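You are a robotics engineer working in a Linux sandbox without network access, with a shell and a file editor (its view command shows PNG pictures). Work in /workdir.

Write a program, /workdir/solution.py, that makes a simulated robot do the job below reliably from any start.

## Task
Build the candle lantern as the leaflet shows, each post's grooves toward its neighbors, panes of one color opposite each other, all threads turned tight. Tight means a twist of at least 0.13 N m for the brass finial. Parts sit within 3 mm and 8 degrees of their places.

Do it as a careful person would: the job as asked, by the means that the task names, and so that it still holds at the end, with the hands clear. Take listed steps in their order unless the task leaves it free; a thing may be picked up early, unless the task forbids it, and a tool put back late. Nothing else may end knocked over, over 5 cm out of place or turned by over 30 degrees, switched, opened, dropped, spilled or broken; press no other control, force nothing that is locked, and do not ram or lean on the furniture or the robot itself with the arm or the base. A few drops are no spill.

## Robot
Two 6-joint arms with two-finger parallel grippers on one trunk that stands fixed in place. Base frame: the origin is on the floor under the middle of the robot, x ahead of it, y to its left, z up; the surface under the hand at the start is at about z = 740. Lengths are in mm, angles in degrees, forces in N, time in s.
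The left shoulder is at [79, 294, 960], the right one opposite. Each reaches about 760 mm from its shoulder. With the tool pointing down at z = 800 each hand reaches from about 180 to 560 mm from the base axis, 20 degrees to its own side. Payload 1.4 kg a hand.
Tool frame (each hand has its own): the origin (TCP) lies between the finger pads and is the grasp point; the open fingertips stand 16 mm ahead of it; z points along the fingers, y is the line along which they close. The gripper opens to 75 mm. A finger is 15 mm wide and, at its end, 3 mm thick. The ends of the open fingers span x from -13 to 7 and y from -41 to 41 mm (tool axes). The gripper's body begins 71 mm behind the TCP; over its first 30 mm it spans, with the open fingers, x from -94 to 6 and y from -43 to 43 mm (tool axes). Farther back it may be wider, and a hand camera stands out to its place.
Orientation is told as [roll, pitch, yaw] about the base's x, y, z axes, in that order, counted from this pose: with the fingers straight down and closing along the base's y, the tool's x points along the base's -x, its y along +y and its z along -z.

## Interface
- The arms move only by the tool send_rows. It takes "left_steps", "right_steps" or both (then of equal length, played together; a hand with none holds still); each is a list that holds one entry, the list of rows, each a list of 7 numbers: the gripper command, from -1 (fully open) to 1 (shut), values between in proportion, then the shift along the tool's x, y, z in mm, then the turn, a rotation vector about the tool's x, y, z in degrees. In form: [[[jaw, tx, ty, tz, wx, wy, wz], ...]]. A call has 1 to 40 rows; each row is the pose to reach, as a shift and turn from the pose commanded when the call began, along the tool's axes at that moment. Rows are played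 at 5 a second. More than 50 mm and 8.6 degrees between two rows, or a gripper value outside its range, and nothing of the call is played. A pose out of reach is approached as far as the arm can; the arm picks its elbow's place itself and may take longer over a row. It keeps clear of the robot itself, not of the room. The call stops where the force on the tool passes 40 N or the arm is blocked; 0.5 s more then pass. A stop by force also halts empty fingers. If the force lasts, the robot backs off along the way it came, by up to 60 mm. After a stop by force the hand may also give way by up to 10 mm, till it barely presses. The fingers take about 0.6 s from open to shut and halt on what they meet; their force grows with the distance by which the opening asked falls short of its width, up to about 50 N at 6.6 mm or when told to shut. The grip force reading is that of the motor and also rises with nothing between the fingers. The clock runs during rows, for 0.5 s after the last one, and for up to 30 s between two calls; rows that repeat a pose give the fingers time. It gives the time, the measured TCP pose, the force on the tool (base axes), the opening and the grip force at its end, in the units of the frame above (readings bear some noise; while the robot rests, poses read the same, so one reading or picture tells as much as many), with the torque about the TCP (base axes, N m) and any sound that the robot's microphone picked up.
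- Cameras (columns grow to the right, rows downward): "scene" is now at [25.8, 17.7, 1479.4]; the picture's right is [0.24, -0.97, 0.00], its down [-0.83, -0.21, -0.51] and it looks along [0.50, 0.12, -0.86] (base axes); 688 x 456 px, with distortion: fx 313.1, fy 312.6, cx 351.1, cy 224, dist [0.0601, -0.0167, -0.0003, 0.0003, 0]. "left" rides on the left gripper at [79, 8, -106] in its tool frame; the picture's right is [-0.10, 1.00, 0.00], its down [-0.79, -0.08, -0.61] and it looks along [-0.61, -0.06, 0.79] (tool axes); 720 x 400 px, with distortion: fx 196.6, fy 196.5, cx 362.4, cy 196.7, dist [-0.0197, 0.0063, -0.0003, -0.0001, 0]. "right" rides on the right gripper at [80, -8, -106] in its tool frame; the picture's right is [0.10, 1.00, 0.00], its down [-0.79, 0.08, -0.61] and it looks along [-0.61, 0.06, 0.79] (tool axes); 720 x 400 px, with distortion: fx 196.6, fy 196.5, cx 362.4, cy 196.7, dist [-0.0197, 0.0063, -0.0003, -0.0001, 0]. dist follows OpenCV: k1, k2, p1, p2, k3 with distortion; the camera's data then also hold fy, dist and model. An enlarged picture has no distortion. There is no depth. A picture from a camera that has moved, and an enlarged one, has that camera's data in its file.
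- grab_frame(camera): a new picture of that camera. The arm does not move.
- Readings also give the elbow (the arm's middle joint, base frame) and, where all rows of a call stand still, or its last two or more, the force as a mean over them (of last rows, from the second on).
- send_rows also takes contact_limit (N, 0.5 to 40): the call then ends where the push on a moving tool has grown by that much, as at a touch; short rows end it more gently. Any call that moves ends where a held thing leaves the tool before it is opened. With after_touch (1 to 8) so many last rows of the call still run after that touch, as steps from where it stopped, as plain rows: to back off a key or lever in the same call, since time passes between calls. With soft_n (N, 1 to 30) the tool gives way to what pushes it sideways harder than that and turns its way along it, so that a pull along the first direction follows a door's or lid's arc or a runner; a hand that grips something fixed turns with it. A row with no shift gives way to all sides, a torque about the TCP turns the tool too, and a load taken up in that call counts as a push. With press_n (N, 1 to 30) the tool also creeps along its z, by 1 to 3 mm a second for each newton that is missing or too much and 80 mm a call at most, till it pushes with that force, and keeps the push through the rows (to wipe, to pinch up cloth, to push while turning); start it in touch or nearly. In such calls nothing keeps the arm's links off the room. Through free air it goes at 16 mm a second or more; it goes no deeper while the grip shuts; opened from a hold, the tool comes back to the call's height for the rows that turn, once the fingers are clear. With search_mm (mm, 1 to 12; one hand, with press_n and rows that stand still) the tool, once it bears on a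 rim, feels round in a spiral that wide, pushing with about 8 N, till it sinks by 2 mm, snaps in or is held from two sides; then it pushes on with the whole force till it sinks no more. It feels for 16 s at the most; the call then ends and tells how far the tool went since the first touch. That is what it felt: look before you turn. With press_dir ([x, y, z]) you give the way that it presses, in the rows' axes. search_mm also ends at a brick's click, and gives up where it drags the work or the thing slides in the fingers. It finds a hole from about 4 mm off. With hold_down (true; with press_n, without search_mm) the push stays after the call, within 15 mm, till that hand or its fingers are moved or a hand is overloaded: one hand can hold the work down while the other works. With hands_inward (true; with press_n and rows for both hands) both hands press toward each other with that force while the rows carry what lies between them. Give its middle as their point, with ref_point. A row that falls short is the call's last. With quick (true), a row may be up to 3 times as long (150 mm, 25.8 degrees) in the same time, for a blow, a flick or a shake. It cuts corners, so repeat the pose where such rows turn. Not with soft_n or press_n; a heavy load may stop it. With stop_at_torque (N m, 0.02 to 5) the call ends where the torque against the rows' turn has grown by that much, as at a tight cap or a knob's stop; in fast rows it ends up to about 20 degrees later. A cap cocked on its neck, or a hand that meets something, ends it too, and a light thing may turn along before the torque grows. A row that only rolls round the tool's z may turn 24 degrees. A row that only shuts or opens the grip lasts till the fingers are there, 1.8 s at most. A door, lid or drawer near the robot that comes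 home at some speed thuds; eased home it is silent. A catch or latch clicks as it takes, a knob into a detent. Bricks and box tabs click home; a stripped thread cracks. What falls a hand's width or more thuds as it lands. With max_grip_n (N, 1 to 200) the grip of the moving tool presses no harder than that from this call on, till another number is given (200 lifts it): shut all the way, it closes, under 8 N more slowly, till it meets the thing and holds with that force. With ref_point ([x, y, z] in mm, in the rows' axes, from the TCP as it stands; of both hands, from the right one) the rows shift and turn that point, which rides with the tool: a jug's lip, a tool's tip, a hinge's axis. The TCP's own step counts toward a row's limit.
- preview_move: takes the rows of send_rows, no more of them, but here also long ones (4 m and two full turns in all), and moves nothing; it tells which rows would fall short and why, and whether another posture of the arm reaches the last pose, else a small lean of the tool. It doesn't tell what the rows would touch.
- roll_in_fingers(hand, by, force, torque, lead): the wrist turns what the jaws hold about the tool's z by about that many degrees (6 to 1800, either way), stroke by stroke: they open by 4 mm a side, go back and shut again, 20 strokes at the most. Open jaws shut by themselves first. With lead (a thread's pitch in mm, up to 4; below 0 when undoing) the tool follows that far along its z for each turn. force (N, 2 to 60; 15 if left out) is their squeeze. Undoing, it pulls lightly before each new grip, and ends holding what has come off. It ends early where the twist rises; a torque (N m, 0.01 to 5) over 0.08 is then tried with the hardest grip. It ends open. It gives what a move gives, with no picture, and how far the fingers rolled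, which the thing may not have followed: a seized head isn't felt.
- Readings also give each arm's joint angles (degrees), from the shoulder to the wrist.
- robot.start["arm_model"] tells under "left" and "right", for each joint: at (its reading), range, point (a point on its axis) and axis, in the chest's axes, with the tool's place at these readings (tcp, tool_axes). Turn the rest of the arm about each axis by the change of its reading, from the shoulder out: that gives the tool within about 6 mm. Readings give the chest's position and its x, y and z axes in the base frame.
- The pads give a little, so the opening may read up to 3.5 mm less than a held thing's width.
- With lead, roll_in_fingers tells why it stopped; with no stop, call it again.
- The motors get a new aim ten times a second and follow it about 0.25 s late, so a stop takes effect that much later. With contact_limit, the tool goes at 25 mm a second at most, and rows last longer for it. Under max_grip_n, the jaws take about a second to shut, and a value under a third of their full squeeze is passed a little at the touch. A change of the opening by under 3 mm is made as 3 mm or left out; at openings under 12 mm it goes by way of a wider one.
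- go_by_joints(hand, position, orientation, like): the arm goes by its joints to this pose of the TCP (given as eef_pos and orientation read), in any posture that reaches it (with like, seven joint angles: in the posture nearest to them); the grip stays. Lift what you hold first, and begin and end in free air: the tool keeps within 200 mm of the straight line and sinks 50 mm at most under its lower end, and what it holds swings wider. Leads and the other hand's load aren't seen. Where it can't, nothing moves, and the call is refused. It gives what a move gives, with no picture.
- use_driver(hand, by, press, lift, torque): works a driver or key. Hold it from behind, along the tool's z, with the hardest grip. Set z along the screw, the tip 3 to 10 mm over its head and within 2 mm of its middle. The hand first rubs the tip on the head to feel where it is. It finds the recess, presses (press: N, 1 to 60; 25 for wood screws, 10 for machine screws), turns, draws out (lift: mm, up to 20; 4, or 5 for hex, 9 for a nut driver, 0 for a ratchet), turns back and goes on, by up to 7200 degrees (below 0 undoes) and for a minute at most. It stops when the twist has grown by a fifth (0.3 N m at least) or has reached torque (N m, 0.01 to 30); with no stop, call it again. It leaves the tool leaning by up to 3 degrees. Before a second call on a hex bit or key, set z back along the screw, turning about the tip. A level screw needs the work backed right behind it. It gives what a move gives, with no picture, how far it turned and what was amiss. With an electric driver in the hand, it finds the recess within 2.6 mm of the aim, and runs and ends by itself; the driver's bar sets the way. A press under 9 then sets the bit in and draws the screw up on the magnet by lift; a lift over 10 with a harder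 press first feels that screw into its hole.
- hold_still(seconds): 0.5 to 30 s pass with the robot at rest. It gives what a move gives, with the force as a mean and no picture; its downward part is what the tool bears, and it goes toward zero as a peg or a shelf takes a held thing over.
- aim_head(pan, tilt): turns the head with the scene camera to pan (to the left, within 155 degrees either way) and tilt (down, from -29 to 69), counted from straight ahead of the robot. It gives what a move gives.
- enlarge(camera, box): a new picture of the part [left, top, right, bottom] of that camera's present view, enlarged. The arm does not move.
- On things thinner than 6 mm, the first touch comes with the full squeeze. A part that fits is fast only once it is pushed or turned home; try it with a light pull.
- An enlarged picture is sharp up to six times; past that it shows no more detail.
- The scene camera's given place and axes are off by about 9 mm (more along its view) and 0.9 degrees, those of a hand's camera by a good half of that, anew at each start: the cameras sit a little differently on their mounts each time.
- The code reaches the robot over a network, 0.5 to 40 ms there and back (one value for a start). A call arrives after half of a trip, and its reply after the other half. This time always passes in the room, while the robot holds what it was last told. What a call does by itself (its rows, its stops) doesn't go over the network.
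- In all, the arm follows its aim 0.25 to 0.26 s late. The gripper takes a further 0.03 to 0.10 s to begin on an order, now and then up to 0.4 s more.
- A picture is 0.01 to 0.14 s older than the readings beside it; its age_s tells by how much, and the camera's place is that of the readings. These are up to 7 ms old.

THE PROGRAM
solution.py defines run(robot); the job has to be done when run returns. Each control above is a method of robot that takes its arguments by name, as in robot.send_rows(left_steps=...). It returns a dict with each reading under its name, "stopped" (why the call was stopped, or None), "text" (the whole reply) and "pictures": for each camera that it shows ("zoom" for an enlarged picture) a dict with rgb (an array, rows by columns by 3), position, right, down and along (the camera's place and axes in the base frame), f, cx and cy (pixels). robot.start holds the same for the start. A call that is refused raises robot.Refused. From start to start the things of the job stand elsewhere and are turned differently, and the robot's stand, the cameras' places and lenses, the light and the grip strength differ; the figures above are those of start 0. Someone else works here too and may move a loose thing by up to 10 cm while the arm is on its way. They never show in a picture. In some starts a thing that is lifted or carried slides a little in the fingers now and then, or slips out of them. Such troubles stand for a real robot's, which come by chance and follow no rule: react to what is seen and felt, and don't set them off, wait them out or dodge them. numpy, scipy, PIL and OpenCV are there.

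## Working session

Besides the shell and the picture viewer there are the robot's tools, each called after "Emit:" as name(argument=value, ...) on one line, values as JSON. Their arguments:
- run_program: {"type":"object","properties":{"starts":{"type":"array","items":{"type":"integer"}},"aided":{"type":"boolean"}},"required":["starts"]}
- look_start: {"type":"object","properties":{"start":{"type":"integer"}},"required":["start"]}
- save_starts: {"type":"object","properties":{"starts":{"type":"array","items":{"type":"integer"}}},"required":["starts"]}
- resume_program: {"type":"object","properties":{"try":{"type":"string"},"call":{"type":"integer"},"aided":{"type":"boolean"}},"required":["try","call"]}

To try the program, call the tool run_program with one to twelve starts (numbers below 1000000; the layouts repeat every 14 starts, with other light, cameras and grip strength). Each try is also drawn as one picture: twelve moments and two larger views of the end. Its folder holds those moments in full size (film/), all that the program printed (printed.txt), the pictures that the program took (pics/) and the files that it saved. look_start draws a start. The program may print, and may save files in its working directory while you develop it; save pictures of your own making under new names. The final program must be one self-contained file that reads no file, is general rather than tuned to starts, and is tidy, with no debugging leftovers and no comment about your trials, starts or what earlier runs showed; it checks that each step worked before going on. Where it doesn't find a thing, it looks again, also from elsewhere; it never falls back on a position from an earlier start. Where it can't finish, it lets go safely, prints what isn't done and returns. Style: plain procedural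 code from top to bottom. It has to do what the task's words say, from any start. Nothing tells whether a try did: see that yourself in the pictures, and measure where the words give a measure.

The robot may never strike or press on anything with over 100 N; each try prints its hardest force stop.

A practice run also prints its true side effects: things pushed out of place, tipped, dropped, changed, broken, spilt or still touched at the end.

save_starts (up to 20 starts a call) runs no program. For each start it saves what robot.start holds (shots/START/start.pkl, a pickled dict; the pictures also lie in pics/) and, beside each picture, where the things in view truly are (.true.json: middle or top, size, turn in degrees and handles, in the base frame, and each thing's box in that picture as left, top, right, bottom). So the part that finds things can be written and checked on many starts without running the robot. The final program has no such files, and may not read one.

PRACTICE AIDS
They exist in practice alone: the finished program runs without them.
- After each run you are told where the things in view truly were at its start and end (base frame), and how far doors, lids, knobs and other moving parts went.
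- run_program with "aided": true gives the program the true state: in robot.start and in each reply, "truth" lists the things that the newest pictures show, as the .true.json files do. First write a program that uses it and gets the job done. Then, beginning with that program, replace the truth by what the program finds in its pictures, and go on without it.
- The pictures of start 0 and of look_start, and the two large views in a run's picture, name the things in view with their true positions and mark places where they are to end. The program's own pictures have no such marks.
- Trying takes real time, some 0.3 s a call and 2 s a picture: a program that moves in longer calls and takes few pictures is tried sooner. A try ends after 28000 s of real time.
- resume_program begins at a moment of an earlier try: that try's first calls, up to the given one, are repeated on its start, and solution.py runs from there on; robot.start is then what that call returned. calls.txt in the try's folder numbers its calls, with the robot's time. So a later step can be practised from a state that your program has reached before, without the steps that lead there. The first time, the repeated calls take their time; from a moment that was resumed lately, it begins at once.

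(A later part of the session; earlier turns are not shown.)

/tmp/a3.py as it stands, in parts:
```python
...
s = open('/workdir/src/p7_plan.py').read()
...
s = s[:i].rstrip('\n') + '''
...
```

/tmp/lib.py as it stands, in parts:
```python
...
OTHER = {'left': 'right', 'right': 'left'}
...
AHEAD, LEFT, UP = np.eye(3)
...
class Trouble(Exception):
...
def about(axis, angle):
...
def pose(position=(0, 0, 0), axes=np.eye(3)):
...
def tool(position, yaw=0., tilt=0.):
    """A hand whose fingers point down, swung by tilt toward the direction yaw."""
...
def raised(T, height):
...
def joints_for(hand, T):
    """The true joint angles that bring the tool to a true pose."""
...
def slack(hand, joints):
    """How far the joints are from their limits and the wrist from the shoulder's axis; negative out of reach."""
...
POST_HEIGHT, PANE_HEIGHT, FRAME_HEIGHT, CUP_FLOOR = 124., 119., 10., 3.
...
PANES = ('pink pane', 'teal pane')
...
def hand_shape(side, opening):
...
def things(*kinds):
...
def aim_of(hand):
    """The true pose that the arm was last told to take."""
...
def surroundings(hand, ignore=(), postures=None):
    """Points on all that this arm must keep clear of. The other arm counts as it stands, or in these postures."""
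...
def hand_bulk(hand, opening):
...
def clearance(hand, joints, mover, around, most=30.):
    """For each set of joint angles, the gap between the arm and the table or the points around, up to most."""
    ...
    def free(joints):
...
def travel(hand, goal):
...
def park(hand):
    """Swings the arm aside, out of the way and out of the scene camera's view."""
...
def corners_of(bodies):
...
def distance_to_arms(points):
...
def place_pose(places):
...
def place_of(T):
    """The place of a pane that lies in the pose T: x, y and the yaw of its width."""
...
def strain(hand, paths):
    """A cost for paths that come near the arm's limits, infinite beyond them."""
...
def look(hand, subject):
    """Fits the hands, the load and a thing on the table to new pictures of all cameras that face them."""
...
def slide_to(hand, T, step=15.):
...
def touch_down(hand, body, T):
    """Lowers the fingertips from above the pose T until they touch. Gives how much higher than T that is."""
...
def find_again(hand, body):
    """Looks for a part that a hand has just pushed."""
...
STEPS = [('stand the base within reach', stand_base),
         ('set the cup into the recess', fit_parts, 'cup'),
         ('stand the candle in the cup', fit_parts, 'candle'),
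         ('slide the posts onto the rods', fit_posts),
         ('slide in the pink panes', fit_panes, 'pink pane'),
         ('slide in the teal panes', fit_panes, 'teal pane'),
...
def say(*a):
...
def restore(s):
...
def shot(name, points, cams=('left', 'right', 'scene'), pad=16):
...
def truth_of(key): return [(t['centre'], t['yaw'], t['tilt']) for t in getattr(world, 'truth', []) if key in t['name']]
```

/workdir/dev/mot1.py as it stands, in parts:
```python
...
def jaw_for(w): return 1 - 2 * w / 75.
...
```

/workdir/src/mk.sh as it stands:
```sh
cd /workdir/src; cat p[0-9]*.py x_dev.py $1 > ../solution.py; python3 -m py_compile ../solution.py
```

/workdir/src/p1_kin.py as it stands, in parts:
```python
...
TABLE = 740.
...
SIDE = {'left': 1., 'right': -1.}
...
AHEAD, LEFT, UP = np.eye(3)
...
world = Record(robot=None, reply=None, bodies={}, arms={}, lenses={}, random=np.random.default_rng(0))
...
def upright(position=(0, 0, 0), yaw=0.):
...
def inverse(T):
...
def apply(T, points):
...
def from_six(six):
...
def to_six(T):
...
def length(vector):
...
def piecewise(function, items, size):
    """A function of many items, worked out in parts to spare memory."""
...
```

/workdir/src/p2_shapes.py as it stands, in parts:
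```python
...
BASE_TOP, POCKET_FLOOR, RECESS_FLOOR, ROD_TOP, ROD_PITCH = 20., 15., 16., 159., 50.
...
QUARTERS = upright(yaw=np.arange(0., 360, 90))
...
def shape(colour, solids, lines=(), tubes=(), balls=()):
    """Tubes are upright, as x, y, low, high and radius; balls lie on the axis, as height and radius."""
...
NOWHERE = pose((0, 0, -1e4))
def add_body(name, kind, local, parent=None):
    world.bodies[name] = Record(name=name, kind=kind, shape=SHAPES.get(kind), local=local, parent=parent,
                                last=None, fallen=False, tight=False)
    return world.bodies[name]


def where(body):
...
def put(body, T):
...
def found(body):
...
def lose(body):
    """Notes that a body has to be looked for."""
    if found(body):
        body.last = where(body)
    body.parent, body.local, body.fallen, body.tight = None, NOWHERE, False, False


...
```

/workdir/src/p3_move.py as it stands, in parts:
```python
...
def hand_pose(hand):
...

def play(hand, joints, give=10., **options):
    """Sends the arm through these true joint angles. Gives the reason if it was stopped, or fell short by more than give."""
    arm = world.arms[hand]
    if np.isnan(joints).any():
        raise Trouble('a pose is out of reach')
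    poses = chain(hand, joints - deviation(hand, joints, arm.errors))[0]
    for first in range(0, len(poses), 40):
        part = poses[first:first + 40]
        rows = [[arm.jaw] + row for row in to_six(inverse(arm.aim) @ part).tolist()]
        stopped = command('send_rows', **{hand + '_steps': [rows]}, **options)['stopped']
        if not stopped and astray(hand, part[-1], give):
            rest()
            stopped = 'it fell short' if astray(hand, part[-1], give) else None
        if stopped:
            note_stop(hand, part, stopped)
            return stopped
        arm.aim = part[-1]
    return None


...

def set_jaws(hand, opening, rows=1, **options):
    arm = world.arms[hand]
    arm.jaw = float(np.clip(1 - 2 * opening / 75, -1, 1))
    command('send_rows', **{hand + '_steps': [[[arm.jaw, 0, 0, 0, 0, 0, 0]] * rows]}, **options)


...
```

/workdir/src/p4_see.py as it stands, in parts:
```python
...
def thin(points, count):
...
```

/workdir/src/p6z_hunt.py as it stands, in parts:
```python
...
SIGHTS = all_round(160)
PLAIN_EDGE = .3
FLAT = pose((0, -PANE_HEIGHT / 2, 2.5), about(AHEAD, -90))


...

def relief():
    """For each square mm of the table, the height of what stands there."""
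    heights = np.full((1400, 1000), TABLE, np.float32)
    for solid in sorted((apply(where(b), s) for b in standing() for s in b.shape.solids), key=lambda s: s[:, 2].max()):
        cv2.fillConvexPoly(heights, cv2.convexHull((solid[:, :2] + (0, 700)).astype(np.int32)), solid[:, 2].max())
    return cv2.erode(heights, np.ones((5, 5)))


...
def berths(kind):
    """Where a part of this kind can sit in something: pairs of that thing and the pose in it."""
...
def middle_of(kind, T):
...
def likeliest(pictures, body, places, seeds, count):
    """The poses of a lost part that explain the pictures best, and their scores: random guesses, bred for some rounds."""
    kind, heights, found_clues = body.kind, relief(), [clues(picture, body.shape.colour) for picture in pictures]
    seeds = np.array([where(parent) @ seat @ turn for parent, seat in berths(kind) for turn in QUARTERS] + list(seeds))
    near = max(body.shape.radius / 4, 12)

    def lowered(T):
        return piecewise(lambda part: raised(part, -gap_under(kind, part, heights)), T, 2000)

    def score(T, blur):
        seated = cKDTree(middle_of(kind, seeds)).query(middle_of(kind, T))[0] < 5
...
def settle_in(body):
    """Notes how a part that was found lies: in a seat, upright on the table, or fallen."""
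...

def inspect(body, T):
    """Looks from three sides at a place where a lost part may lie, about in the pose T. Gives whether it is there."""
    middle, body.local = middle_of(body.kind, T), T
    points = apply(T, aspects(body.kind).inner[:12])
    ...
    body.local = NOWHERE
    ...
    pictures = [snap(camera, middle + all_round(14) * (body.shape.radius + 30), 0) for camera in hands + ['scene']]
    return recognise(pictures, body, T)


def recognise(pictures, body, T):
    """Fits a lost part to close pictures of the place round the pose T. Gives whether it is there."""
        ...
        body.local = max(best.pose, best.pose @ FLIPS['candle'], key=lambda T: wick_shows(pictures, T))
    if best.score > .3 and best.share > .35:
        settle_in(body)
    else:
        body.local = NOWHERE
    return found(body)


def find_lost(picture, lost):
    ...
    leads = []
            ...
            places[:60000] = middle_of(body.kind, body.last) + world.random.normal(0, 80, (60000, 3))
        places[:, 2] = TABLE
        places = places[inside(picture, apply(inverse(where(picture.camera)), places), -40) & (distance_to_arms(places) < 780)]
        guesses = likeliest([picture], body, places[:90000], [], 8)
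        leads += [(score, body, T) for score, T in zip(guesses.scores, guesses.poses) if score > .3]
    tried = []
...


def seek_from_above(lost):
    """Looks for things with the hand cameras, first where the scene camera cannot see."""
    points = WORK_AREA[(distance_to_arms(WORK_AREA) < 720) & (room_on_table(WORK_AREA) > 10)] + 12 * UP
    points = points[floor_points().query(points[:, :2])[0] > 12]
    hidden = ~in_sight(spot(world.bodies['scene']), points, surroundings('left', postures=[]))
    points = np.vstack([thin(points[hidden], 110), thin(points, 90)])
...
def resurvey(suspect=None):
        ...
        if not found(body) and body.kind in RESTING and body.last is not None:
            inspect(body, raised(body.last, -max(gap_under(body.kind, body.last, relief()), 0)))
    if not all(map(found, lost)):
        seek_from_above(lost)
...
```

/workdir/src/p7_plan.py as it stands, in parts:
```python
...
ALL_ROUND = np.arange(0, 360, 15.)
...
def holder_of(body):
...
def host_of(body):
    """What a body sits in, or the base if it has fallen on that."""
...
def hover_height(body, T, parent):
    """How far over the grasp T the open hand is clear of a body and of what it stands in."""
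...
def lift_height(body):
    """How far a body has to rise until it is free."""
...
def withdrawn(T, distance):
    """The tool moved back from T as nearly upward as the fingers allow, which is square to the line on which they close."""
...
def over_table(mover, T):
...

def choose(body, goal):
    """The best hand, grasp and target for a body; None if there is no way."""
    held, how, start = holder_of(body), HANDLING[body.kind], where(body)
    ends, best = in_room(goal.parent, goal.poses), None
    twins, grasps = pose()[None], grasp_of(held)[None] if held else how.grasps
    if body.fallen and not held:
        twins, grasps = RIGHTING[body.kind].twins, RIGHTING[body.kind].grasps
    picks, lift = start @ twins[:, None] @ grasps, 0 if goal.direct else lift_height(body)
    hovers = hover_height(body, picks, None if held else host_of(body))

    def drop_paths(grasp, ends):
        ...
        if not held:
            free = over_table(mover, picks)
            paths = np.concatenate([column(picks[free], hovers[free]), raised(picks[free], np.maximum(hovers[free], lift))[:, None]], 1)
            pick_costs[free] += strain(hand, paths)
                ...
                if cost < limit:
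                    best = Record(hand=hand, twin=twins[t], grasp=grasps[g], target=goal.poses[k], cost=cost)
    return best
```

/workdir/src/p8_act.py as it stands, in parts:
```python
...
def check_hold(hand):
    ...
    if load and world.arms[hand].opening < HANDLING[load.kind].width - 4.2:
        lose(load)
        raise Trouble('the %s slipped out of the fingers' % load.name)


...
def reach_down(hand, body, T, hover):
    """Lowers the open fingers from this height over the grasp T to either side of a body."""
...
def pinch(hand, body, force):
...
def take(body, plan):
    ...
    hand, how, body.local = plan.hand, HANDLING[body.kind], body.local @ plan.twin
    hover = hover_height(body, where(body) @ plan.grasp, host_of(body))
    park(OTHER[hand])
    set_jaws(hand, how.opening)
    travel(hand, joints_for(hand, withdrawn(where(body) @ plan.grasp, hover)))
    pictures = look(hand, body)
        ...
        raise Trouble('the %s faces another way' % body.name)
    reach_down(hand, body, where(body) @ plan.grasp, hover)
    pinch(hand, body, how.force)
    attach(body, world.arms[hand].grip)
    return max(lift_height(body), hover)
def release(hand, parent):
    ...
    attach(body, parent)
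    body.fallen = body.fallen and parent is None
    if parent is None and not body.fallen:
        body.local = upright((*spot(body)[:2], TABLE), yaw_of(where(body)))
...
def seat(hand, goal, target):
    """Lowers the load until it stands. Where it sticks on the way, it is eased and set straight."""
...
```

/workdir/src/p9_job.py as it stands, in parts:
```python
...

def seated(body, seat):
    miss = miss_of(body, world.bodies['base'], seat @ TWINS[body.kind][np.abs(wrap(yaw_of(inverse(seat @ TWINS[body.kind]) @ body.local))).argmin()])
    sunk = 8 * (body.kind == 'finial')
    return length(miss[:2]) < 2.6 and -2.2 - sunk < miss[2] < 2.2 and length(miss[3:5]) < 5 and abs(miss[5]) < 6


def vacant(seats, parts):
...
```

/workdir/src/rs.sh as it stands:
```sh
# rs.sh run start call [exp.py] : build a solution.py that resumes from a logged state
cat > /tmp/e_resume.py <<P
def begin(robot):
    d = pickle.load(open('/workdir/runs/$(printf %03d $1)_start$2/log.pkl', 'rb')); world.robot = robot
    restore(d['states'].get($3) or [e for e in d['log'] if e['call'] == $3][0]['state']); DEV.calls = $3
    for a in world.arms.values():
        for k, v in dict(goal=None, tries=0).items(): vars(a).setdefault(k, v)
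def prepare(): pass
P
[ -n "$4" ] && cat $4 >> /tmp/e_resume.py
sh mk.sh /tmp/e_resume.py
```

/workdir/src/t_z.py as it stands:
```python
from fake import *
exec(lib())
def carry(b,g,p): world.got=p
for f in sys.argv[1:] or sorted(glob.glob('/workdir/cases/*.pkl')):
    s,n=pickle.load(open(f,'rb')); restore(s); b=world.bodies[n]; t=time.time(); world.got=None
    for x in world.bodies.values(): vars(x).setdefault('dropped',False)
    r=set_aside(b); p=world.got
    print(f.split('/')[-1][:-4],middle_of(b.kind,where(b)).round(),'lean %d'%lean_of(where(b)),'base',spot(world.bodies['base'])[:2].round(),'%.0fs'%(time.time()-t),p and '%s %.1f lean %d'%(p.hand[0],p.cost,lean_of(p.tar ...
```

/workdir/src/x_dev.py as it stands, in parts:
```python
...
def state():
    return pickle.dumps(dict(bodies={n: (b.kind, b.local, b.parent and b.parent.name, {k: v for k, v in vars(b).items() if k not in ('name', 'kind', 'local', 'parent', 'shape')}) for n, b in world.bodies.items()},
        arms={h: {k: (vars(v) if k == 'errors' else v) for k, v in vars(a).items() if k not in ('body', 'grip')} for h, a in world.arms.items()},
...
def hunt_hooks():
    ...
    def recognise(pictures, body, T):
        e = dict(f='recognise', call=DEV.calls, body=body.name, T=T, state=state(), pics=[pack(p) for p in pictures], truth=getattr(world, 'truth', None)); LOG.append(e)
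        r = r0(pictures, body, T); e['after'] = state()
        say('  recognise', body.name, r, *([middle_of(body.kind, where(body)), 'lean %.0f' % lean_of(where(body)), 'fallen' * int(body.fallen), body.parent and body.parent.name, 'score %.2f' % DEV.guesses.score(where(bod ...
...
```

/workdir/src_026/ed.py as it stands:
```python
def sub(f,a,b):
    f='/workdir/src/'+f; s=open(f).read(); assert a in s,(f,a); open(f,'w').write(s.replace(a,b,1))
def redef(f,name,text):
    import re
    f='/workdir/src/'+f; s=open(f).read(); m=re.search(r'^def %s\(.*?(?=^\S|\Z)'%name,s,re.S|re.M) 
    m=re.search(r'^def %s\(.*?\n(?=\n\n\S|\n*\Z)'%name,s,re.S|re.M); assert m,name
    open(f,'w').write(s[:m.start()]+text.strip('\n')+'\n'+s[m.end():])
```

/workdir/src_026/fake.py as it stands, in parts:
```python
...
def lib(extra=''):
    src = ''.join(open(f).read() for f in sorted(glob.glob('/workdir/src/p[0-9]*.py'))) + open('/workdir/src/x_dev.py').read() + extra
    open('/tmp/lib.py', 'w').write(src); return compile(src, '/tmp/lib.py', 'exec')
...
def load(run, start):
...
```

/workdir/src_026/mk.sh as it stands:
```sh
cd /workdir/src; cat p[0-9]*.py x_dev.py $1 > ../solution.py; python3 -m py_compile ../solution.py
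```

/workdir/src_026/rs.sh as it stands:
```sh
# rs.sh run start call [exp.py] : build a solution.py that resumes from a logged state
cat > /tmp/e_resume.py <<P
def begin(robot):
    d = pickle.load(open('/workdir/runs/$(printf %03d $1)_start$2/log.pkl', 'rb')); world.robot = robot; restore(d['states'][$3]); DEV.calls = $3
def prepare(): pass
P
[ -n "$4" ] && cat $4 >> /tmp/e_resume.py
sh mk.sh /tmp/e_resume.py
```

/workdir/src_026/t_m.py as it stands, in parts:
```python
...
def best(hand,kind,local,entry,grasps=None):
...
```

```bash
cd /workdir/src; python3 - <<'E'
from ed import *
sub('p7_plan.py','''def choose(body, goal):
    """The best hand, grasp and target for a body; None if there is no way."""
''','''def choose(body, goal):
    """The best hand, grasp and target for a body; None if there is no way. A fallen part may be gripped askew."""
    plan = None
    for skew in (0, 1, 1.5, 2) if body.fallen and not holder_of(body) else (0,):
        plan = plan or best_grip(body, goal, skew)
    return plan


def best_grip(body, goal, skew):
''')
sub('p7_plan.py','''    picks, lift = start @ twins[:, None] @ grasps, 0 if goal.direct else lift_height(body)
''','''    skews = from_six(world.random.uniform(-skew, skew, (len(twins), len(grasps), 6)) * (1, 2, 1, 12, 5, 15))
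    picks, lift = start @ twins[:, None] @ grasps @ skews, 0 if goal.direct else lift_height(body)
''')
sub('p7_plan.py','''            free = over_table(mover, picks)
            paths''','''            free, skin = over_table(mover, picks), thin(hand_shape(SIDE[hand], how.opening).skin, 150)
            free[free] = piecewise(lambda T: before.tree.query(apply(T, skin), distance_upper_bound=3)[0].min(-1), picks[free], 500) > 2
            paths''')
sub('p7_plan.py','grasp=grasps[g], target','grasp=grasps[g], skew=skews[t, g], target')
E
sed -n 100,106p p1_kin.py; grep -n -A3 "^def thin" p4_see.py; OMP_NUM_THREADS=1 python3 t_z.py ../cases/{70_302,70_344,71_497,72_415,73_232,73_518_f,76_580,79_337,80_835}*
```

```text
def piecewise(function, items, size):
    """A function of many items, worked out in parts to spare memory."""
    return np.concatenate([function(items[i:i + size]) for i in range(0, max(len(items), 1), size)])


262:def thin(points, count):
263-    return points[world.random.permutation(len(points))[:count]]
264-
265-
70_302_post0 [341.   9. 770.] lean 89 base [334.   8.] 1s l 11.7 lean 89
70_344_post0 [390. -15. 779.] lean 63 base [334.   8.] 1s l 3.3 lean 0
71_497_finial2 [310.  30. 770.] lean 88 base [302.  -2.] 6s None
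72_415_finial0 [ 482. -120.  761.] lean 88 base [295. -35.] 2s r 6.1 lean 0
73_232_finial0 [307. 236. 751.] lean 90 base [330.   6.] 0s l 8.3 lean 89
73_518_finial0 [299. 236. 751.] lean 89 base [330.   6.] 1s None
76_580_post1 [447.  28. 760.] lean 80 base [321.  -0.] 1s l 3.4 lean 0
79_337_candle [407. -20. 780.] lean 89 base [372.  10.] 4s r 10.6 lean 89
80_835_post3 [205. 337. 756.] lean 85 base [322.   1.] 1s l 3.9 lean 0
```

```bash
cd /workdir/src; python3 - <<'E'
from ed import *
sub('p7_plan.py','(1, 2, 1, 12, 5, 15)','(0, 2, 0, 12, 0, 15)')
sub('p8_act.py','''    hover = hover_height(body, where(body) @ plan.grasp, host_of(body))
''','''    pick = plan.grasp @ plan.skew
    hover = hover_height(body, where(body) @ pick, host_of(body))
''')
sub('p8_act.py','withdrawn(where(body) @ plan.grasp, hover)','withdrawn(where(body) @ pick, hover)')
sub('p8_act.py','''    reach_down(hand, body, where(body) @ plan.grasp, hover)
    pinch(hand, body, how.force)
''','''    reach_down(hand, body, where(body) @ pick, hover)
    pinch(hand, body, how.force)
    put(body, hand_pose(hand) @ plan.skew @ inverse(hand_pose(hand)) @ where(body))
''')
sub('p8_act.py','''        lose(load)
        raise''','''        lose(load)
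        load.dropped = True
        raise''')
sub('p8_act.py','''    body.fallen = body.fallen and parent is None
''','''    body.fallen, body.dropped = body.fallen and parent is None, False
''')
sub('p2_shapes.py','last=None, fallen=False, tight=False','last=None, hints=[], fallen=False, dropped=False, tight=False')
sub('p2_shapes.py','        body.last = where(body)\n','        body.last, body.hints = where(body), []\n')
sub('p9_job.py','''    sunk = 8 * (body.kind == 'finial')
    return length(miss[:2]) < 2.6 and -2.2 - sunk < miss[2] < 2.2 and length(miss[3:5]) < 5 and abs(miss[5]) < 6
''','''    sunk = 8 * (body.kind == 'finial')
    in_place = length(miss[:2]) < 2.6 and -2.2 - sunk < miss[2] < 2.2 and length(miss[3:5]) < 5 and abs(miss[5]) < 6
    return in_place and not body.dropped
''')
sub('p9_job.py','''def seated(body, seat):
''','''def seated(body, seat):
    """Whether a part sits in this seat. One that has fallen into it has to be taken up and set down properly."""
''')
f='p6z_hunt.py'
sub(f,'PLAIN_EDGE = .3\n','PLAIN_EDGE = .3\nLIKELY, SURE = .3, .65\n')
sub(f,'''    seeds = np.array([where(parent) @ seat @ turn for parent, seat in berths(kind) for turn in QUARTERS] + list(seeds))
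''','''    turns = [*QUARTERS, *upright(BASE_TOP * UP - POCKET_FLOOR * UP, ALL_ROUND)] if kind == 'post' else QUARTERS
    seeds = np.array([where(parent) @ seat @ turn for parent, seat in berths(kind) for turn in turns] + list(seeds))
''')
sub(f,'def inspect(body, T):','def inspect(body, T, least=LIKELY):')
sub(f,'    return recognise(pictures, body, T)','    return recognise(pictures, body, T, least)')
sub(f,'def recognise(pictures, body, T):','def recognise(pictures, body, T, least):')
sub(f,'''    if best.score > .3 and best.share > .35:
        settle_in(body)
    else:
        body.local = NOWHERE
''','''    if best.score > least and best.share > .35:
        settle_in(body)
    else:
        body.local = NOWHERE
        body.hints.append(best)
''')
sub(f,'(distance_to_arms(places) < 780)]','(distance_to_arms(places) < reach)]')
sub(f,'''        places[:, 2] = TABLE
''','''        places[:, 2], reach = TABLE, 660 + body.shape.radius / 2
''')
sub(f,'if score > .3]','if score > LIKELY and distance_to_arms(middle_of(body.kind, T)) < reach]')
sub(f,'            inspect(body, T)\n','            inspect(body, T, SURE)\n')
sub(f,'relief()), 0)))\n','relief()), 0)), SURE)\n')
sub(f,'''        seek_from_above(lost)
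''','''        seek_from_above(lost)
    for body in lost:
        if not found(body) and body.hints:
            inspect(body, max(body.hints, key=lambda hint: hint.score).pose)
''')
sub('p6z_hunt.py',"def relief","def relief")
sub('x_dev.py','def recognise(pictures, body, T):','def recognise(pictures, body, T, least):')
sub('x_dev.py','r = r0(pictures, body, T)','r = r0(pictures, body, T, least)')
sub('x_dev.py','for k, v in vars(b).items() if k not in (','for k, v in vars(b).items() if k not in (\'hints\', ')
sub('p3_move.py','''def play(hand, joints, give=10., **options):''','''def play(hand, joints, give=10., openings=None, **options):''')
sub('p3_move.py','''    for first in range(0, len(poses), 40):
        part = poses[first:first + 40]
        rows = [[arm.jaw] + row for row in to_six(inverse(arm.aim) @ part).tolist()]
''','''    jaws = np.full(len(poses), arm.jaw) if openings is None else jaw_for(openings)
    for first in range(0, len(poses), 40):
        part = poses[first:first + 40]
        rows = np.column_stack([jaws[first:first + 40], to_six(inverse(arm.aim) @ part)]).tolist()
        arm.jaw = rows[-1][0]
''')
sub('p3_move.py','''def set_jaws(hand, opening, rows=1, **options):
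    arm = world.arms[hand]
    arm.jaw = float(np.clip(1 - 2 * opening / 75, -1, 1))
''','''def jaw_for(opening):
    return np.clip(1 - 2 * opening / 75, -1, 1)


def set_jaws(hand, opening, rows=1, **options):
    arm = world.arms[hand]
    arm.jaw = float(jaw_for(opening))
''')
E
grep -n "^ALL_ROUND\|^ANY_TURN" p*.py; cat e_pane3.py; cat e_pane4.py; sed -n 63,72p p1_kin.py
```

```text
p7_plan.py:22:ALL_ROUND = np.arange(0, 360, 15.)
p7_plan.py:47:ANY_TURN = upright(yaw=ALL_ROUND)
def exp():
    pane = world.bodies['pane 1']
    plans = tipping_plans(pane); plan = min(plans, key=lambda p: length(place_steps(place_of(where(pane)), p.place))); hand = plan.hand; arm = world.arms[hand]
    def wall():
        T = where(plan.owner) @ plan.wall
        return T @ pose((middle_of(pane.kind, inverse(T) @ where(pane))[0], 0, 0))
    for lean, yaw, tilt, press, up in ((14, 180, 15, 13, 1.2), (14, 180, 0, 13, 1.2), (14, 180, 15, 13, 2.5), (8, 180, 15, 13, 1.2), (14, 205, 15, 13, 1.2), (14, 155, 15, 13, 1.2)):
        axes = about(AHEAD, -lean) @ tool(np.zeros(3), yaw, tilt)[:3, :3]
        b = lambda: tipping(wall(), axes, [0], -(middle_of(pane.kind, inverse(wall()) @ where(pane))[1] - PANE_HEIGHT / 2) - 6)[0]
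        if not strain(hand, b()[None]) < 9: say('skip'); continue
        slide_to(hand, raised(b(), 40)); look(hand, plan.owner); look(hand, pane)
        h = touch_down(hand, pane, b()) + up
        arc = tipping(wall(), axes, np.concatenate([[0, 0, .5, 1, 1.5, 2, 3, 4, 6, 8, 12, 16]]), press)
        way = raised(np.concatenate([b()[None], between(b(), arc[0], 3), arc]), h); say('TRY', lean, yaw, tilt, press, up, 'h %.1f' % h)
        for part in [way[:-10]] + np.split(way[-10:], 5):
            play(hand, joints_for(hand, part), 40); say('   P', arm.force, (inverse(wall()) @ hand_pose(hand))[:3, 3], (inverse(wall()) @ aim_of(hand))[:3, 3], [t for t in truth_of('pink') if t[2] > 9][:1], truth_of('teal')[:1])
        play(hand, joints_for(hand, way[::-1]), 40); slide_to(hand, raised(aim_of(hand), 40)); put(pane, wall() @ pose((0, 57, 0)) @ FLAT)
STEPS[:] = [('x', exp)]
def persist(step): step()
def clear_hands(): pass
MORE = dict(drag_pane=(lambda p, q: (place_of(where(p)), '->', q), lambda r, p, q: (place_of(where(p)), lean_of(where(p)), truth_of(p.kind)[:2])), tip_up=(lambda p, q: (vars(q)['hand'], q.owner.name, q.place, q.cost),), touch_down=(None, lambda r, *a: ('%.1f' % r,)))
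_tip_up = tip_up
def tip_up(pane, plan):
    shot('t%d' % DEV.calls, corners_of([pane, plan.owner]), ['scene']); _tip_up(pane, plan); shot('t%d' % DEV.calls, corners_of([pane, plan.owner]), ['scene'])
STEPS[:] = STEPS[4:6]
def clear_hands(): pass
def upright(position=(0, 0, 0), yaw=0.):
    return pose(position, about(UP, yaw))


def tool(position, yaw=0., tilt=0.):
    """A hand whose fingers point down, swung by tilt toward the direction yaw."""
    return pose(position, about(UP, yaw) @ about([0, -1, 0], tilt) @ FINGERS_DOWN)


def raised(T, height):
```

```bash
cd /workdir/src; cat > e_lever.py <<'E'
def lever(foot, axes, angles, openings, rolls=None, press=0., bite=1.5):
    "foot: frame at the foot edge, y along the flat pane. axes: the hand, closing along y"
    angles, openings = np.broadcast_arrays(np.asarray(angles, float), np.asarray(openings, float))
    side = np.sign(axes[1, 1]); x = (-6., 5.)[int(axes[2, 0] < 0)]
    roll = angles - np.degrees(np.arcsin((5 - bite) / openings)) if rolls is None else rolls
    tips = np.column_stack([x + 0 * angles, side * openings / 2, 16 + 0 * angles])
    edge = (about(AHEAD, angles) @ np.column_stack([0 * angles, PANE_HEIGHT - press + 0 * angles, bite + 0 * angles])[..., None])[..., 0]
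    return foot @ pose(edge, about(AHEAD, roll) @ axes) @ pose(-tips)
def lever_plan(pane):
    best = None
    for hand in SIDE:
        mover, around = hand_bulk(hand, 72), surroundings(hand, [pane], [])
        for end in (0, 180):
            foot = place_pose(place_of(where(pane))) @ upright(yaw=end) @ pose((0, -PANE_HEIGHT / 2, 0))
            for yaw in (0, 180):
                for tilt in (0, 15, 30, -15):
                    axes = tool(np.zeros(3), yaw, tilt)[:3, :3]
                    path = lever(foot, axes, np.linspace(0, 55, 6), np.linspace(72, 48, 6)); path = np.concatenate([raised(path[:1], 50), path, lever(foot, axes, [70, 90], 48, np.array([30., 20]))])
                    cost = strain(hand, path) + abs(tilt) / 40
                    if cost < (best.cost if best else np.inf):
                        gap = clearance(hand, joints_for(hand, raised(path, 3)), mover, around, 12).min()
                        if gap > 1: best = Record(hand=hand, end=end, axes=axes, cost=cost, yaw=yaw, tilt=tilt, gap=gap)
    return best
def exp():
    pane = [b for b in things(*PANES) if b.fallen][0]; T = lambda: [t for t in truth_of(pane.kind) if t[0][2] < 805][:2]
    for sink, press in VARIANTS:
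        plan = lever_plan(pane); say('PLAN', {k: v for k, v in vars(plan).items() if k != 'axes'}, place_of(where(pane))); hand = plan.hand; arm = world.arms[hand]
        foot = lambda: place_pose(place_of(where(pane))) @ upright(yaw=plan.end) @ pose((0, -PANE_HEIGHT / 2, 0))
        first = lambda: lever(foot(), plan.axes, [0], 74, press=-4)[0]
        park(OTHER[hand]); set_jaws(hand, 74, max_grip_n=200); travel(hand, joints_for(hand, raised(first(), 50))); look(hand, pane)
        h = touch_down(hand, pane, first()); F = foot(); say('h %.1f' % h, arm.force, T())
        angles = np.array([0, 0, 0, 0, 0, 1, 2, 3, 4.5, 6, 8, 10, 12, 14, 16, 18, 21, 24, 27, 30, 33, 36, 39, 42, 45, 48, 51, 54.])
        openings = np.array([74, 71, 68, 65, 62, 62, 62, 59, 59, 59, 56, 56, 56, 53, 53, 53, 53, 50, 50, 50, 50, 50, 47, 47, 47, 47, 47, 47.])
        presses = np.array([-4, -2.5, -1, 0] + [press] * 24)
        way = raised(lever(F, plan.axes, angles, openings, press=presses), h - sink)
        for a, b in ((0, 5), (5, 10), (10, 16), (16, 22), (22, 28)):
            r = play(hand, joints_for(hand, way[a:b]), 40, openings[a:b]); say('   P', angles[b - 1], r, arm.opening, arm.force, to_six(inverse(aim_of(hand)) @ hand_pose(hand)), T())
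        shot('l%d' % DEV.calls, corners_of([pane]) + np.array([[0, 0, 0]] * 4 + [[0, 0, 100]] * 4), ['scene'], 30)
        play(hand, joints_for(hand, way[:4:-1]), 40); set_jaws(hand, 74); slide_to(hand, raised(aim_of(hand), 50)); find_again(hand, pane)
VARIANTS = [(3, 3), (5, 5), (2, 0)]
STEPS[:] = [('x', exp)]
def persist(step): step()
def clear_hands(): pass
E
sh rs.sh 29 84 256 e_lever.py
```

```text
(no output)
```

Emit:
resume_program(try="029_start84", call=256, aided=true)

```text
start 84: the program ran to its end; ended at 353 s after 0 calls; force stops 0; side effects: none; picture: runs/041_start84/film.png
truly, at the start (base frame, mm): lantern base middle [500.0, 213.0, 820.0], turned -87.0 degrees; grooved post middle [552.0, 37.0, 814.0], turned -85.0 degrees; grooved post middle [556.0, -13.0, 814.0], turned -85.0 degrees; grooved post middle [561.0, -62.0, 814.0], turned -85.0 degrees; grooved post middle [565.0, -112.0, 814.0], turned -85.0 degrees; candle cup middle [603.0, 373.0, 749.0], turned -162.0 degrees; pillar candle middle [349.0, 234.0, 774.0], turned 71.0 degrees; pink pane middle [370.0, 373.0, 808.0], turned -53.0 degrees; teal pane middle [442.0, 427.0, 808.0], turned -53.0 degrees; pink pane middle [410.0, 403.0, 808.0], turned -53.0 degrees; teal pane middle [482.0, 456.0, 808.0], turned -53.0 degrees; top frame middle [356.0, -18.0, 745.0], turned -120.0 degrees; brass finial middle [415.0, -203.0, 752.0], turned -11.0 degrees; brass finial middle [615.0, 93.0, 752.0], turned 78.0 degrees; brass finial middle [497.0, -207.0, 752.0], turned 117.0 degrees; brass finial middle [669.0, -161.0, 752.0], turned -103.0 degrees
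truly, at the end (base frame, mm): lantern base middle [336.0, 2.0, 820.0], turned -91.0 degrees; grooved post middle [552.0, 37.0, 814.0], turned -85.0 degrees; grooved post middle [556.0, -13.0, 814.0], turned -85.0 degrees; grooved post middle [561.0, -62.0, 814.0], turned -85.0 degrees; grooved post middle [565.0, -112.0, 814.0], turned -85.0 degrees; candle cup middle [336.0, 2.0, 765.0], turned -149.0 degrees; pillar candle middle [336.0, 2.0, 794.0], turned 54.0 degrees; pink pane middle [370.0, 373.0, 808.0], turned -53.0 degrees; teal pane middle [355.0, 214.0, 742.0], turned 1.0 degrees; pink pane middle [410.0, 403.0, 808.0], turned -53.0 degrees; teal pane middle [482.0, 456.0, 808.0], turned -53.0 degrees; top frame middle [412.0, -383.0, 745.0], turned 150.0 degrees; brass finial middle [415.0, -203.0, 752.0], turned -11.0 degrees; brass finial middle [615.0, 93.0, 752.0], turned 78.0 degrees; brass finial middle [497.0, -207.0, 752.0], turned 117.0 degrees; brass finial middle [669.0, -161.0, 752.0], turned -103.0 degrees
CRASH TypeError('vars() argument must have __dict__ attribute')
```

```bash
cd /workdir/src; cat > t_x.py <<'E'
from fake import *
exec(lib(open('e_lever.py').read()))
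d=pickle.load(open('/workdir/runs/029_start84/log.pkl','rb')); restore(d['states'][256])
pane=world.bodies['pane 2']; print(place_of(where(pane)))
for hand in SIDE:
    mover, around = hand_bulk(hand, 60), surroundings(hand, [pane], [])
    for end in (0,180):
        foot = place_pose(place_of(where(pane))) @ upright(yaw=end) @ pose((0, -PANE_HEIGHT / 2, 0))
        for yaw in (0,180):
            for tilt in (-15,0,15,30,45):
                axes = tool(np.zeros(3), yaw, tilt)[:3, :3]
                path = lever(foot, axes, np.linspace(0, 55, 6), np.linspace(72, 48, 6)); j=joints_for(hand,path); s=slack(hand,j)
                if s[0]>0: print(hand,end,yaw,tilt,s.round(),clearance(hand,np.nan_to_num(joints_for(hand,raised(path,3))),mover,around,30).round())
E
python3 t_x.py
```

```text
[349.8 218.2   0.3]
left 0 0 -15 [40. 34. 26. 16.  5. -9.] [ 8. 21. 30. 30. 30. 13.]
left 0 0 0 [53. 53. 44. 33. 21.  6.] [ 8. 21. 30. 30. 19. -9.]
left 0 0 15 [39. 43. 49. 50. 37. 21.] [ 8. 21. 30. 30. 25.  0.]
left 0 0 30 [23. 27. 33. 41. 39. 32.] [ 8. 21. 30. 30. 19. -6.]
left 0 0 45 [ 8. 12. 18. 25. 32. 24.] [ 8. 21. 30. 29. 20. -9.]
left 180 180 -15 [36. 38. 38. 35. 29. 21.] [ 8. 21. 30. 30. 22.  9.]
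left 180 180 0 [56. 55. 53. 53. 48. 38.] [ 8. 21. 30. 30. 18.  4.]
left 180 180 15 [45. 41. 39. 38. 39. 36.] [ 8. 21. 30. 28. 15. -5.]
left 180 180 30 [30. 25. 22. 21. 21. 23.] [ 8. 21. 30. 28.  5. -7.]
left 180 180 45 [16. 12.  8.  6.  5.  6.] [ 8. 21. 30. 29. 15.  7.]
right 180 0 -15 [  6. -99. -99. -99. -99. -99.] [ 8. 30. 30. 30. 30. 30.]
right 180 0 0 [  1. -99. -99. -99. -99. -99.] [ 8. 30. 30. 30. 30. 30.]
right 180 180 30 [ 26. -99. -99. -99. -99. -99.] [ 8. 30. 30. 30. 30. 30.]
right 180 180 45 [ 40.  11. -99. -99. -99. -99.] [ 0. -1. 30. 30. 30. 30.]
```

```bash
cd /workdir/src; sed -i 's/np.linspace(0, 55, 6), np.linspace(72, 48, 6)); path = .*/np.linspace(0, 45, 6), np.linspace(72, 48, 6))/; s/27, 30, 33, 36, 39, 42, 45, 48, 51, 54.\]/26, 28, 30, 32, 34, 36, 38, 40, 42, 45.]/' e_lever.py; sh rs.sh 29 84 256 e_lever.py
```

```text
(no output)
```

Emit:
resume_program(try="029_start84", call=256, aided=true)

```text
start 84: the program ran to its end; ended at 433 s after 62 calls; force stops 0; side effects: none; picture: runs/042_start84/film.png
truly, at the start (base frame, mm): lantern base middle [500.0, 213.0, 820.0], turned -87.0 degrees; grooved post middle [552.0, 37.0, 814.0], turned -85.0 degrees; grooved post middle [556.0, -13.0, 814.0], turned -85.0 degrees; grooved post middle [561.0, -62.0, 814.0], turned -85.0 degrees; grooved post middle [565.0, -112.0, 814.0], turned -85.0 degrees; candle cup middle [603.0, 373.0, 749.0], turned -162.0 degrees; pillar candle middle [349.0, 234.0, 774.0], turned 71.0 degrees; pink pane middle [370.0, 373.0, 808.0], turned -53.0 degrees; teal pane middle [442.0, 427.0, 808.0], turned -53.0 degrees; pink pane middle [410.0, 403.0, 808.0], turned -53.0 degrees; teal pane middle [482.0, 456.0, 808.0],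 turned -53.0 degrees; top frame middle [356.0, -18.0, 745.0], turned -120.0 degrees; brass finial middle [415.0, -203.0, 752.0], turned -11.0 degrees; brass finial middle [615.0, 93.0, 752.0], turned 78.0 degrees; brass finial middle [497.0, -207.0, 752.0], turned 117.0 degrees; brass finial middle [669.0, -161.0, 752.0], turned -103.0 degrees
truly, at the end (base frame, mm): lantern base middle [336.0, 2.0, 820.0], turned -91.0 degrees; grooved post middle [552.0, 37.0, 814.0], turned -85.0 degrees; grooved post middle [556.0, -13.0, 814.0], turned -85.0 degrees; grooved post middle [561.0, -62.0, 814.0], turned -85.0 degrees; grooved post middle [565.0, -112.0, 814.0], turned -85.0 degrees; candle cup middle [336.0, 2.0, 765.0], turned -149.0 degrees; pillar candle middle [336.0, 2.0, 794.0], turned 54.0 degrees; pink pane middle [370.0, 373.0, 808.0], turned -53.0 degrees; teal pane middle [349.0, 195.0, 742.0], turned 0.0 degrees; pink pane middle [410.0, 403.0, 808.0], turned -53.0 degrees; teal pane middle [482.0, 456.0, 808.0], turned -53.0 degrees; top frame middle [412.0, -383.0, 745.0], turned 150.0 degrees; brass finial middle [415.0, -203.0, 752.0], turned -11.0 degrees; brass finial middle [615.0, 93.0, 752.0], turned 78.0 degrees; brass finial middle [497.0, -207.0, 752.0], turned 117.0 degrees; brass finial middle [669.0, -161.0, 752.0], turned -103.0 degrees
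```

```bash
cd /workdir/runs; cut -c1-260 $(ls -d 0*|tail -1)/trace.txt | sed 's/  */ /g'
```

```text
 256 353s persist exp 
 256 353s PLAN {'hand': 'left', 'end': 180, 'cost': np.float64(0.0), 'yaw': 180, 'tilt': 0, 'gap': np.float64(7.378472222222399)} [349.8 218.2 0.3]
 261 359s look l n2 pane 2 0.83/400 drift 1.5/0.4 off 0.6 at [ 351. 158. 741.5 -0.2 -126.8 -126.9]
 263 362s feel_way left 0.0 [-0.4 -0.9 0.2]
 264 364s STOP in row 9 touch [ 0. -0.9 2.2]
 265 365s STOP in row 3 touch [ 0.7 -0.8 1.4]
 265 365s feel_way left 5.4 [ 0.7 -0.8 1.4]
 265 365s h -0.7 [ 0.7 -0.8 1.4] [([355.0, 214.0, 742.0], 1.0, 90)]
 266 367s P 0.0 None 62.1 [ 1.8 -0.6 7.7] [ 0.2 -0.4 -2.2 -0.3 0.1 -0.2] [([355.0, 217.0, 742.0], 1.0, 90), ([355.0, 214.0, 742.0], 1.0, 90)]
 267 368s P 6.0 None 59.1 [ 0.9 -0.7 -0.5] [ 0.3 1.1 0.3 -0.7 0.1 -0.3] [([355.0, 219.0, 742.0], 1.0, 90), ([355.0, 217.0, 742.0], 1.0, 90)]
 268 370s P 18.0 None 53.1 [0.9 0.4 0.5] [-0.3 0.4 0.5 -0.5 -0.2 -0.3] [([355.0, 219.0, 742.0], 1.0, 90), ([355.0, 217.0, 742.0], 1.0, 90)]
 269 372s P 32.0 None 50.1 [-0.7 -0.1 0.5] [-0.6 0.7 -0.1 -0.6 -0.4 -0.3] [([355.0, 219.0, 742.0], 1.0, 90), ([355.0, 217.0, 742.0], 1.0, 90)]
 270 374s P 45.0 None 47.1 [-2.1 1. 0.2] [-0.7 0.1 -0.1 -0.7 -0.6 -0.1] [([355.0, 219.0, 742.0], 1.0, 90), ([355.0, 217.0, 742.0], 1.0, 90)]
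 277 382s look l n2 pane 2 0.78/373 drift 1.8/0.5 off 0.7 at [ 349.4 152.8 741.5 -0.5 -127. -127. ]
 277 382s PLAN {'hand': 'left', 'end': 180, 'cost': np.float64(0.0), 'yaw': 180, 'tilt': 0, 'gap': np.float64(7.378472222221944)} [349.3 212.3 0. ]
 282 385s look l n2 pane 2 0.84/402 drift 1.7/0.1 off 0.5 at [ 349.1 152.8 741.5 -0.7 -127. -127.1]
 284 388s feel_way left 0.0 [ 0.8 -0.7 0.1]
 285 390s STOP in row 10 touch [ 0.1 -0.6 2.3]
 285 390s feel_way left 4.3 [ 0.1 -0.6 2.3]
 285 390s h -1.7 [ 0.1 -0.6 2.3] [([354.0, 209.0, 742.0], 0.0, 90)]
 286 392s P 0.0 None 63.2 [ 1.2 -4.2 14.4] [ 0.2 -1.4 -3.8 -0.1 -0.1 -0.1] [([353.0, 210.0, 742.0], 0.0, 90), ([354.0, 209.0, 742.0], 0.0, 90)]
 287 393s P 6.0 None 59.3 [ 0.1 -0.9 2.7] [-0.3 -1.9 0.5 0.1 -0.2 0.1] [([353.0, 211.0, 742.0], 0.0, 90), ([353.0, 210.0, 742.0], 0.0, 90)]
 288 395s P 18.0 None 53.4 [ 0.5 -0.1 0.1] [ 0.4 0.3 1.4 -0.2 -0.3 -0.1] [([353.0, 210.0, 742.0], 0.0, 90), ([353.0, 211.0, 742.0], 0.0, 90)]
 289 397s P 32.0 None 50.4 [ 0.8 -1.3 0.8] [-0.6 0.6 0.5 -0. -0.5 0.1] [([353.0, 210.0, 742.0], 0.0, 90), ([353.0, 211.0, 742.0], 0.0, 90)]
 290 399s P 45.0 None 47.4 [-0.4 -0.8 -0.4] [-0.7 -0.1 0.6 -0.2 -0.4 0.1] [([353.0, 210.0, 742.0], 0.0, 90), ([353.0, 211.0, 742.0], 0.0, 90)]
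 297 407s look l n2 pane 2 0.53/371 drift 1.4/0.2 off 1.0 at [ 346.6 150. 741.5 -0.6 -127. -127.1]
 297 407s PLAN {'hand': 'left', 'end': 180, 'cost': np.float64(0.0), 'yaw': 180, 'tilt': 0, 'gap': np.float64(7.378472222222513)} [346.6 209.5 -0. ]
 302 410s look l n2 pane 2 0.80/372 drift 1.7/0.3 off 0.3 at [ 346.6 145.2 741.5 -0.5 -126.9 -127. ]
 304 412s feel_way left 0.0 [ 0. -0.4 -0.1]
 305 415s STOP in row 9 touch [0.7 0.1 0.9]
 306 416s STOP in row 3 touch [ 0.8 -0.8 1.9]
 306 416s feel_way left 6.8 [ 0.8 -0.8 1.9]
 306 416s h 0.8 [ 0.8 -0.8 1.9] [([351.0, 201.0, 742.0], 0.0, 90)]
 307 418s P 0.0 None 62.1 [ 1.3 -0.2 6.6] [ 0.6 1.2 -1.1 -0.4 0. -0.1] [([351.0, 205.0, 742.0], 0.0, 90), ([351.0, 201.0, 742.0], 0.0, 90)]
 308 419s P 6.0 None 59.1 [ 0.3 -1.3 -0.5] [-0.3 0.5 1.5 -0.4 -0.1 -0.4] [([351.0, 206.0, 742.0], 0.0, 90), ([351.0, 205.0, 742.0], 0.0, 90)]
 309 421s P 18.0 None 52.9 [0.7 0.3 0.5] [-1.3 0.8 1.2 -0.1 -0.2 -0.5] [([351.0, 206.0, 742.0], 0.0, 90), ([351.0, 205.0, 742.0], 0.0, 90)]
 310 422s P 32.0 None 49.9 [-1.1 -0.1 -0.2] [-0.5 0.9 1.1 -0.2 -0.4 -0.6] [([351.0, 206.0, 742.0], 0.0, 90), ([351.0, 205.0, 742.0], 0.0, 90)]
 311 424s P 45.0 None 46.9 [-0.4 -0.8 -0.7] [-1.5 1. 1.2 -0.2 -0.6 -0.2] [([351.0, 206.0, 742.0], 0.0, 90), ([351.0, 205.0, 742.0], 0.0, 90)]
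 318 433s look l n2 pane 2 0.82/389 drift 1.7/0.5 off 1.0 at [ 344. 139. 741.5 -0.9 -127.1 -127.2]
 318 433s END real 64 cpu 1 MB 154
```

```bash
cd /workdir/src; python3 - <<'E'
s=open('e_lever.py').read()
s=s.replace("for sink, press in VARIANTS","for sink, press, bite in VARIANTS").replace("press=-4)[0]","press=-4, bite=bite)[0]").replace("press=presses)","press=presses, bite=bite)")
a=s.index("        angles = np.array"); b=s.index("        way = raised")
s=s[:a]+'''        angles = np.array([0, 0, 0, 0, 0, 0, .5, 1, 1.5, 2, 2.5, 3, 4, 5, 6, 7, 8, 10, 12, 14, 16, 18, 20.])
        openings = np.array([74, 71, 68, 65, 65, 62, 62, 59, 59, 59, 56, 56, 56, 53, 53, 53, 50, 50, 50, 50, 47, 47, 47.])
        presses = np.array([-4, -2.5, -1, 0] + [press] * 19)
'''+s[b:]
s=s.replace("((0, 5), (5, 10), (10, 16), (16, 22), (22, 28))","((0, 1), (1, 5), (5, 10), (10, 13), (13, 16), (16, 23))").replace("to_six(inverse(aim_of(hand)) @ hand_pose(hand)), T())","world.reply[hand + '_ft_torque'], world.reply[hand + '_finger_force'], to_six(inverse(aim_of(hand)) @ hand_pose(hand))[[1, 2, 3]], T()[:1])")
s=s.replace("[(3, 3), (5, 5), (2, 0)]","[(3, 2, 2.6), (3, 2, 3.6), (5, 4, 3.2)]")
open('e_lever.py','w').write(s)
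E
sh rs.sh 29 84 256 e_lever.py
```

```text
(no output)
```

Emit:
resume_program(try="029_start84", call=256, aided=true)

```text
start 84: the program ran to its end; ended at 428 s after 65 calls; force stops 0; side effects: none; picture: runs/043_start84/film.png
truly, at the start (base frame, mm): lantern base middle [500.0, 213.0, 820.0], turned -87.0 degrees; grooved post middle [552.0, 37.0, 814.0], turned -85.0 degrees; grooved post middle [556.0, -13.0, 814.0], turned -85.0 degrees; grooved post middle [561.0, -62.0, 814.0], turned -85.0 degrees; grooved post middle [565.0, -112.0, 814.0], turned -85.0 degrees; candle cup middle [603.0, 373.0, 749.0], turned -162.0 degrees; pillar candle middle [349.0, 234.0, 774.0], turned 71.0 degrees; pink pane middle [370.0, 373.0, 808.0], turned -53.0 degrees; teal pane middle [442.0, 427.0, 808.0], turned -53.0 degrees; pink pane middle [410.0, 403.0, 808.0], turned -53.0 degrees; teal pane middle [482.0, 456.0, 808.0], turned -53.0 degrees; top frame middle [356.0, -18.0, 745.0], turned -120.0 degrees; brass finial middle [415.0, -203.0, 752.0], turned -11.0 degrees; brass finial middle [615.0, 93.0, 752.0], turned 78.0 degrees; brass finial middle [497.0, -207.0, 752.0], turned 117.0 degrees; brass finial middle [669.0, -161.0, 752.0], turned -103.0 degrees
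truly, at the end (base frame, mm): lantern base middle [336.0, 2.0, 820.0], turned -91.0 degrees; grooved post middle [552.0, 37.0, 814.0], turned -85.0 degrees; grooved post middle [556.0, -13.0, 814.0], turned -85.0 degrees; grooved post middle [561.0, -62.0, 814.0], turned -85.0 degrees; grooved post middle [565.0, -112.0, 814.0], turned -85.0 degrees; candle cup middle [336.0, 2.0, 765.0], turned -149.0 degrees; pillar candle middle [336.0, 2.0, 794.0], turned 54.0 degrees; pink pane middle [370.0, 373.0, 808.0], turned -53.0 degrees; teal pane middle [348.0, 197.0, 742.0], turned 0.0 degrees; pink pane middle [410.0, 403.0, 808.0], turned -53.0 degrees; teal pane middle [482.0, 456.0, 808.0], turned -53.0 degrees; top frame middle [412.0, -383.0, 745.0], turned 150.0 degrees; brass finial middle [415.0, -203.0, 752.0], turned -11.0 degrees; brass finial middle [615.0, 93.0, 752.0], turned 78.0 degrees; brass finial middle [497.0, -207.0, 752.0], turned 117.0 degrees; brass finial middle [669.0, -161.0, 752.0], turned -103.0 degrees
```

```bash
cd /workdir/runs; grep -E " P | h |TROUBLE|CRASH" $(ls -d 0*|tail -1)/trace.txt | sed 's/  */ /g; s/\.0\b//g' | cut -c1-200
```

```text
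 265 365s h -0.7 [-0.2 -0.4 0.3] [([355, 214, 742], 1, 90)]
 266 366s P 0 None 74.3 [-0.1 -0.4 5.7] [0.19, -0.04, 0.03] 0 [ 0.7 -2.2 -0.2] [([355, 214, 742], 1, 90)]
 267 367s P 0 None 66 [ 1.2 -2.6 7.8] [0.36, 0, -0.05] 2.3 [-0.5 -2.5 0.2] [([355, 215, 742], 1, 90)]
 268 369s P 2 None 58.9 [ 0.1 -1.7 2. ] [0.08, 0.01, 0.03] 0.2 [ 1.4 -0.7 -0.5] [([355, 219, 742], 1, 90)]
 269 370s P 4 None 55.9 [ 0.3 -0.1 -0.1] [-0.01, 0, 0.02] 0.1 [ 1.3 0.1 -0.4] [([355, 219, 742], 1, 90)]
 270 371s P 7 None 52.9 [ 1.3 -0.2 -1.1] [-0.04, 0.05, 0] 0.1 [ 0.3 0.5 -0.3] [([355, 219, 742], 1, 90)]
 271 373s P 20 None 46.9 [ 0.8 0.2 -1. ] [0.03, -0.02, 0.05] 0.1 [ 0. -0.2 -0.3] [([355, 219, 742], 1, 90)]
 286 389s h -1.4 [ 0. -0.4 0.1] [([353, 211, 742], 1, 90)]
 287 389s P 0 None 73.8 [-0.4 -0.1 5.9] [0.25, 0.02, 0] 0.1 [ 0.1 -2. -0.1] [([353, 211, 742], 1, 90)]
 288 391s P 0 None 65.3 [ 1.3 -1.4 7.5] [0.2, 0.03, -0.03] 3.4 [-0.7 -2.4 -0.1] [([353, 212, 742], 1, 90)]
 289 392s P 2 None 59.1 [ 1.4 -1.9 5.9] [0.22, 0.01, -0.06] 0 [ 1. -0.5 -0.5] [([353, 214, 742], 0, 90)]
 290 393s P 4 None 55.9 [-0.2 -0.5 -0.4] [-0.01, 0.01, 0.01] 0.1 [ 0.6 0.8 -0.1] [([353, 214, 742], 0, 90)]
 291 395s P 7 None 52.9 [ 0.2 -1. -0.2] [-0.04, -0.02, 0.02] 0.1 [-0. 0.5 0. ] [([353, 214, 742], 0, 90)]
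 292 396s P 20 None 46.9 [ 0.4 -0.2 -0.3] [-0.02, 0.04, -0.04] 0.1 [ 1.1 0.1 -0.1] [([353, 214, 742], 0, 90)]
 308 412s h 2.8 [0.8 0.6 0.7] [([350, 204, 742], 0, 90)]
 309 413s P 0 None 73.8 [ 0.1 1.6 11.7] [-0.38, 0.06, 0.03] 0.1 [ 0.5 -3.9 0. ] [([350, 204, 742], 0, 90)]
 310 414s P 0 None 64.6 [ 1.3 -0.2 8.7] [-0.29, -0.02, -0.01] 0.1 [-2.6 -3.8 0.7] [([350, 207, 742], 0, 90)]
 311 416s P 2 None 58.4 [ 0. -2.4 3.5] [0.11, 0.04, -0.03] 0 [-1.4 -1.3 -0.2] [([350, 208, 742], 0, 90)]
 312 417s P 4 None 55.4 [-1.7 0.2 -0.4] [-0.01, 0, -0.01] 0.1 [ 1.5 0.1 -0.6] [([350, 208, 742], 0, 90)]
 313 418s P 7 None 52.4 [ 0.7 -0.1 -0.1] [0.02, -0.02, -0.01] 0.1 [ 1.1 1.1 -0.7] [([350, 208, 742], 0, 90)]
 314 420s P 20 None 46.5 [-0.4 -0.5 -0.5] [-0.01, 0, 0.01] 0 [ 0.6 0.8 -0.5] [([350, 208, 742], 0, 90)]
```

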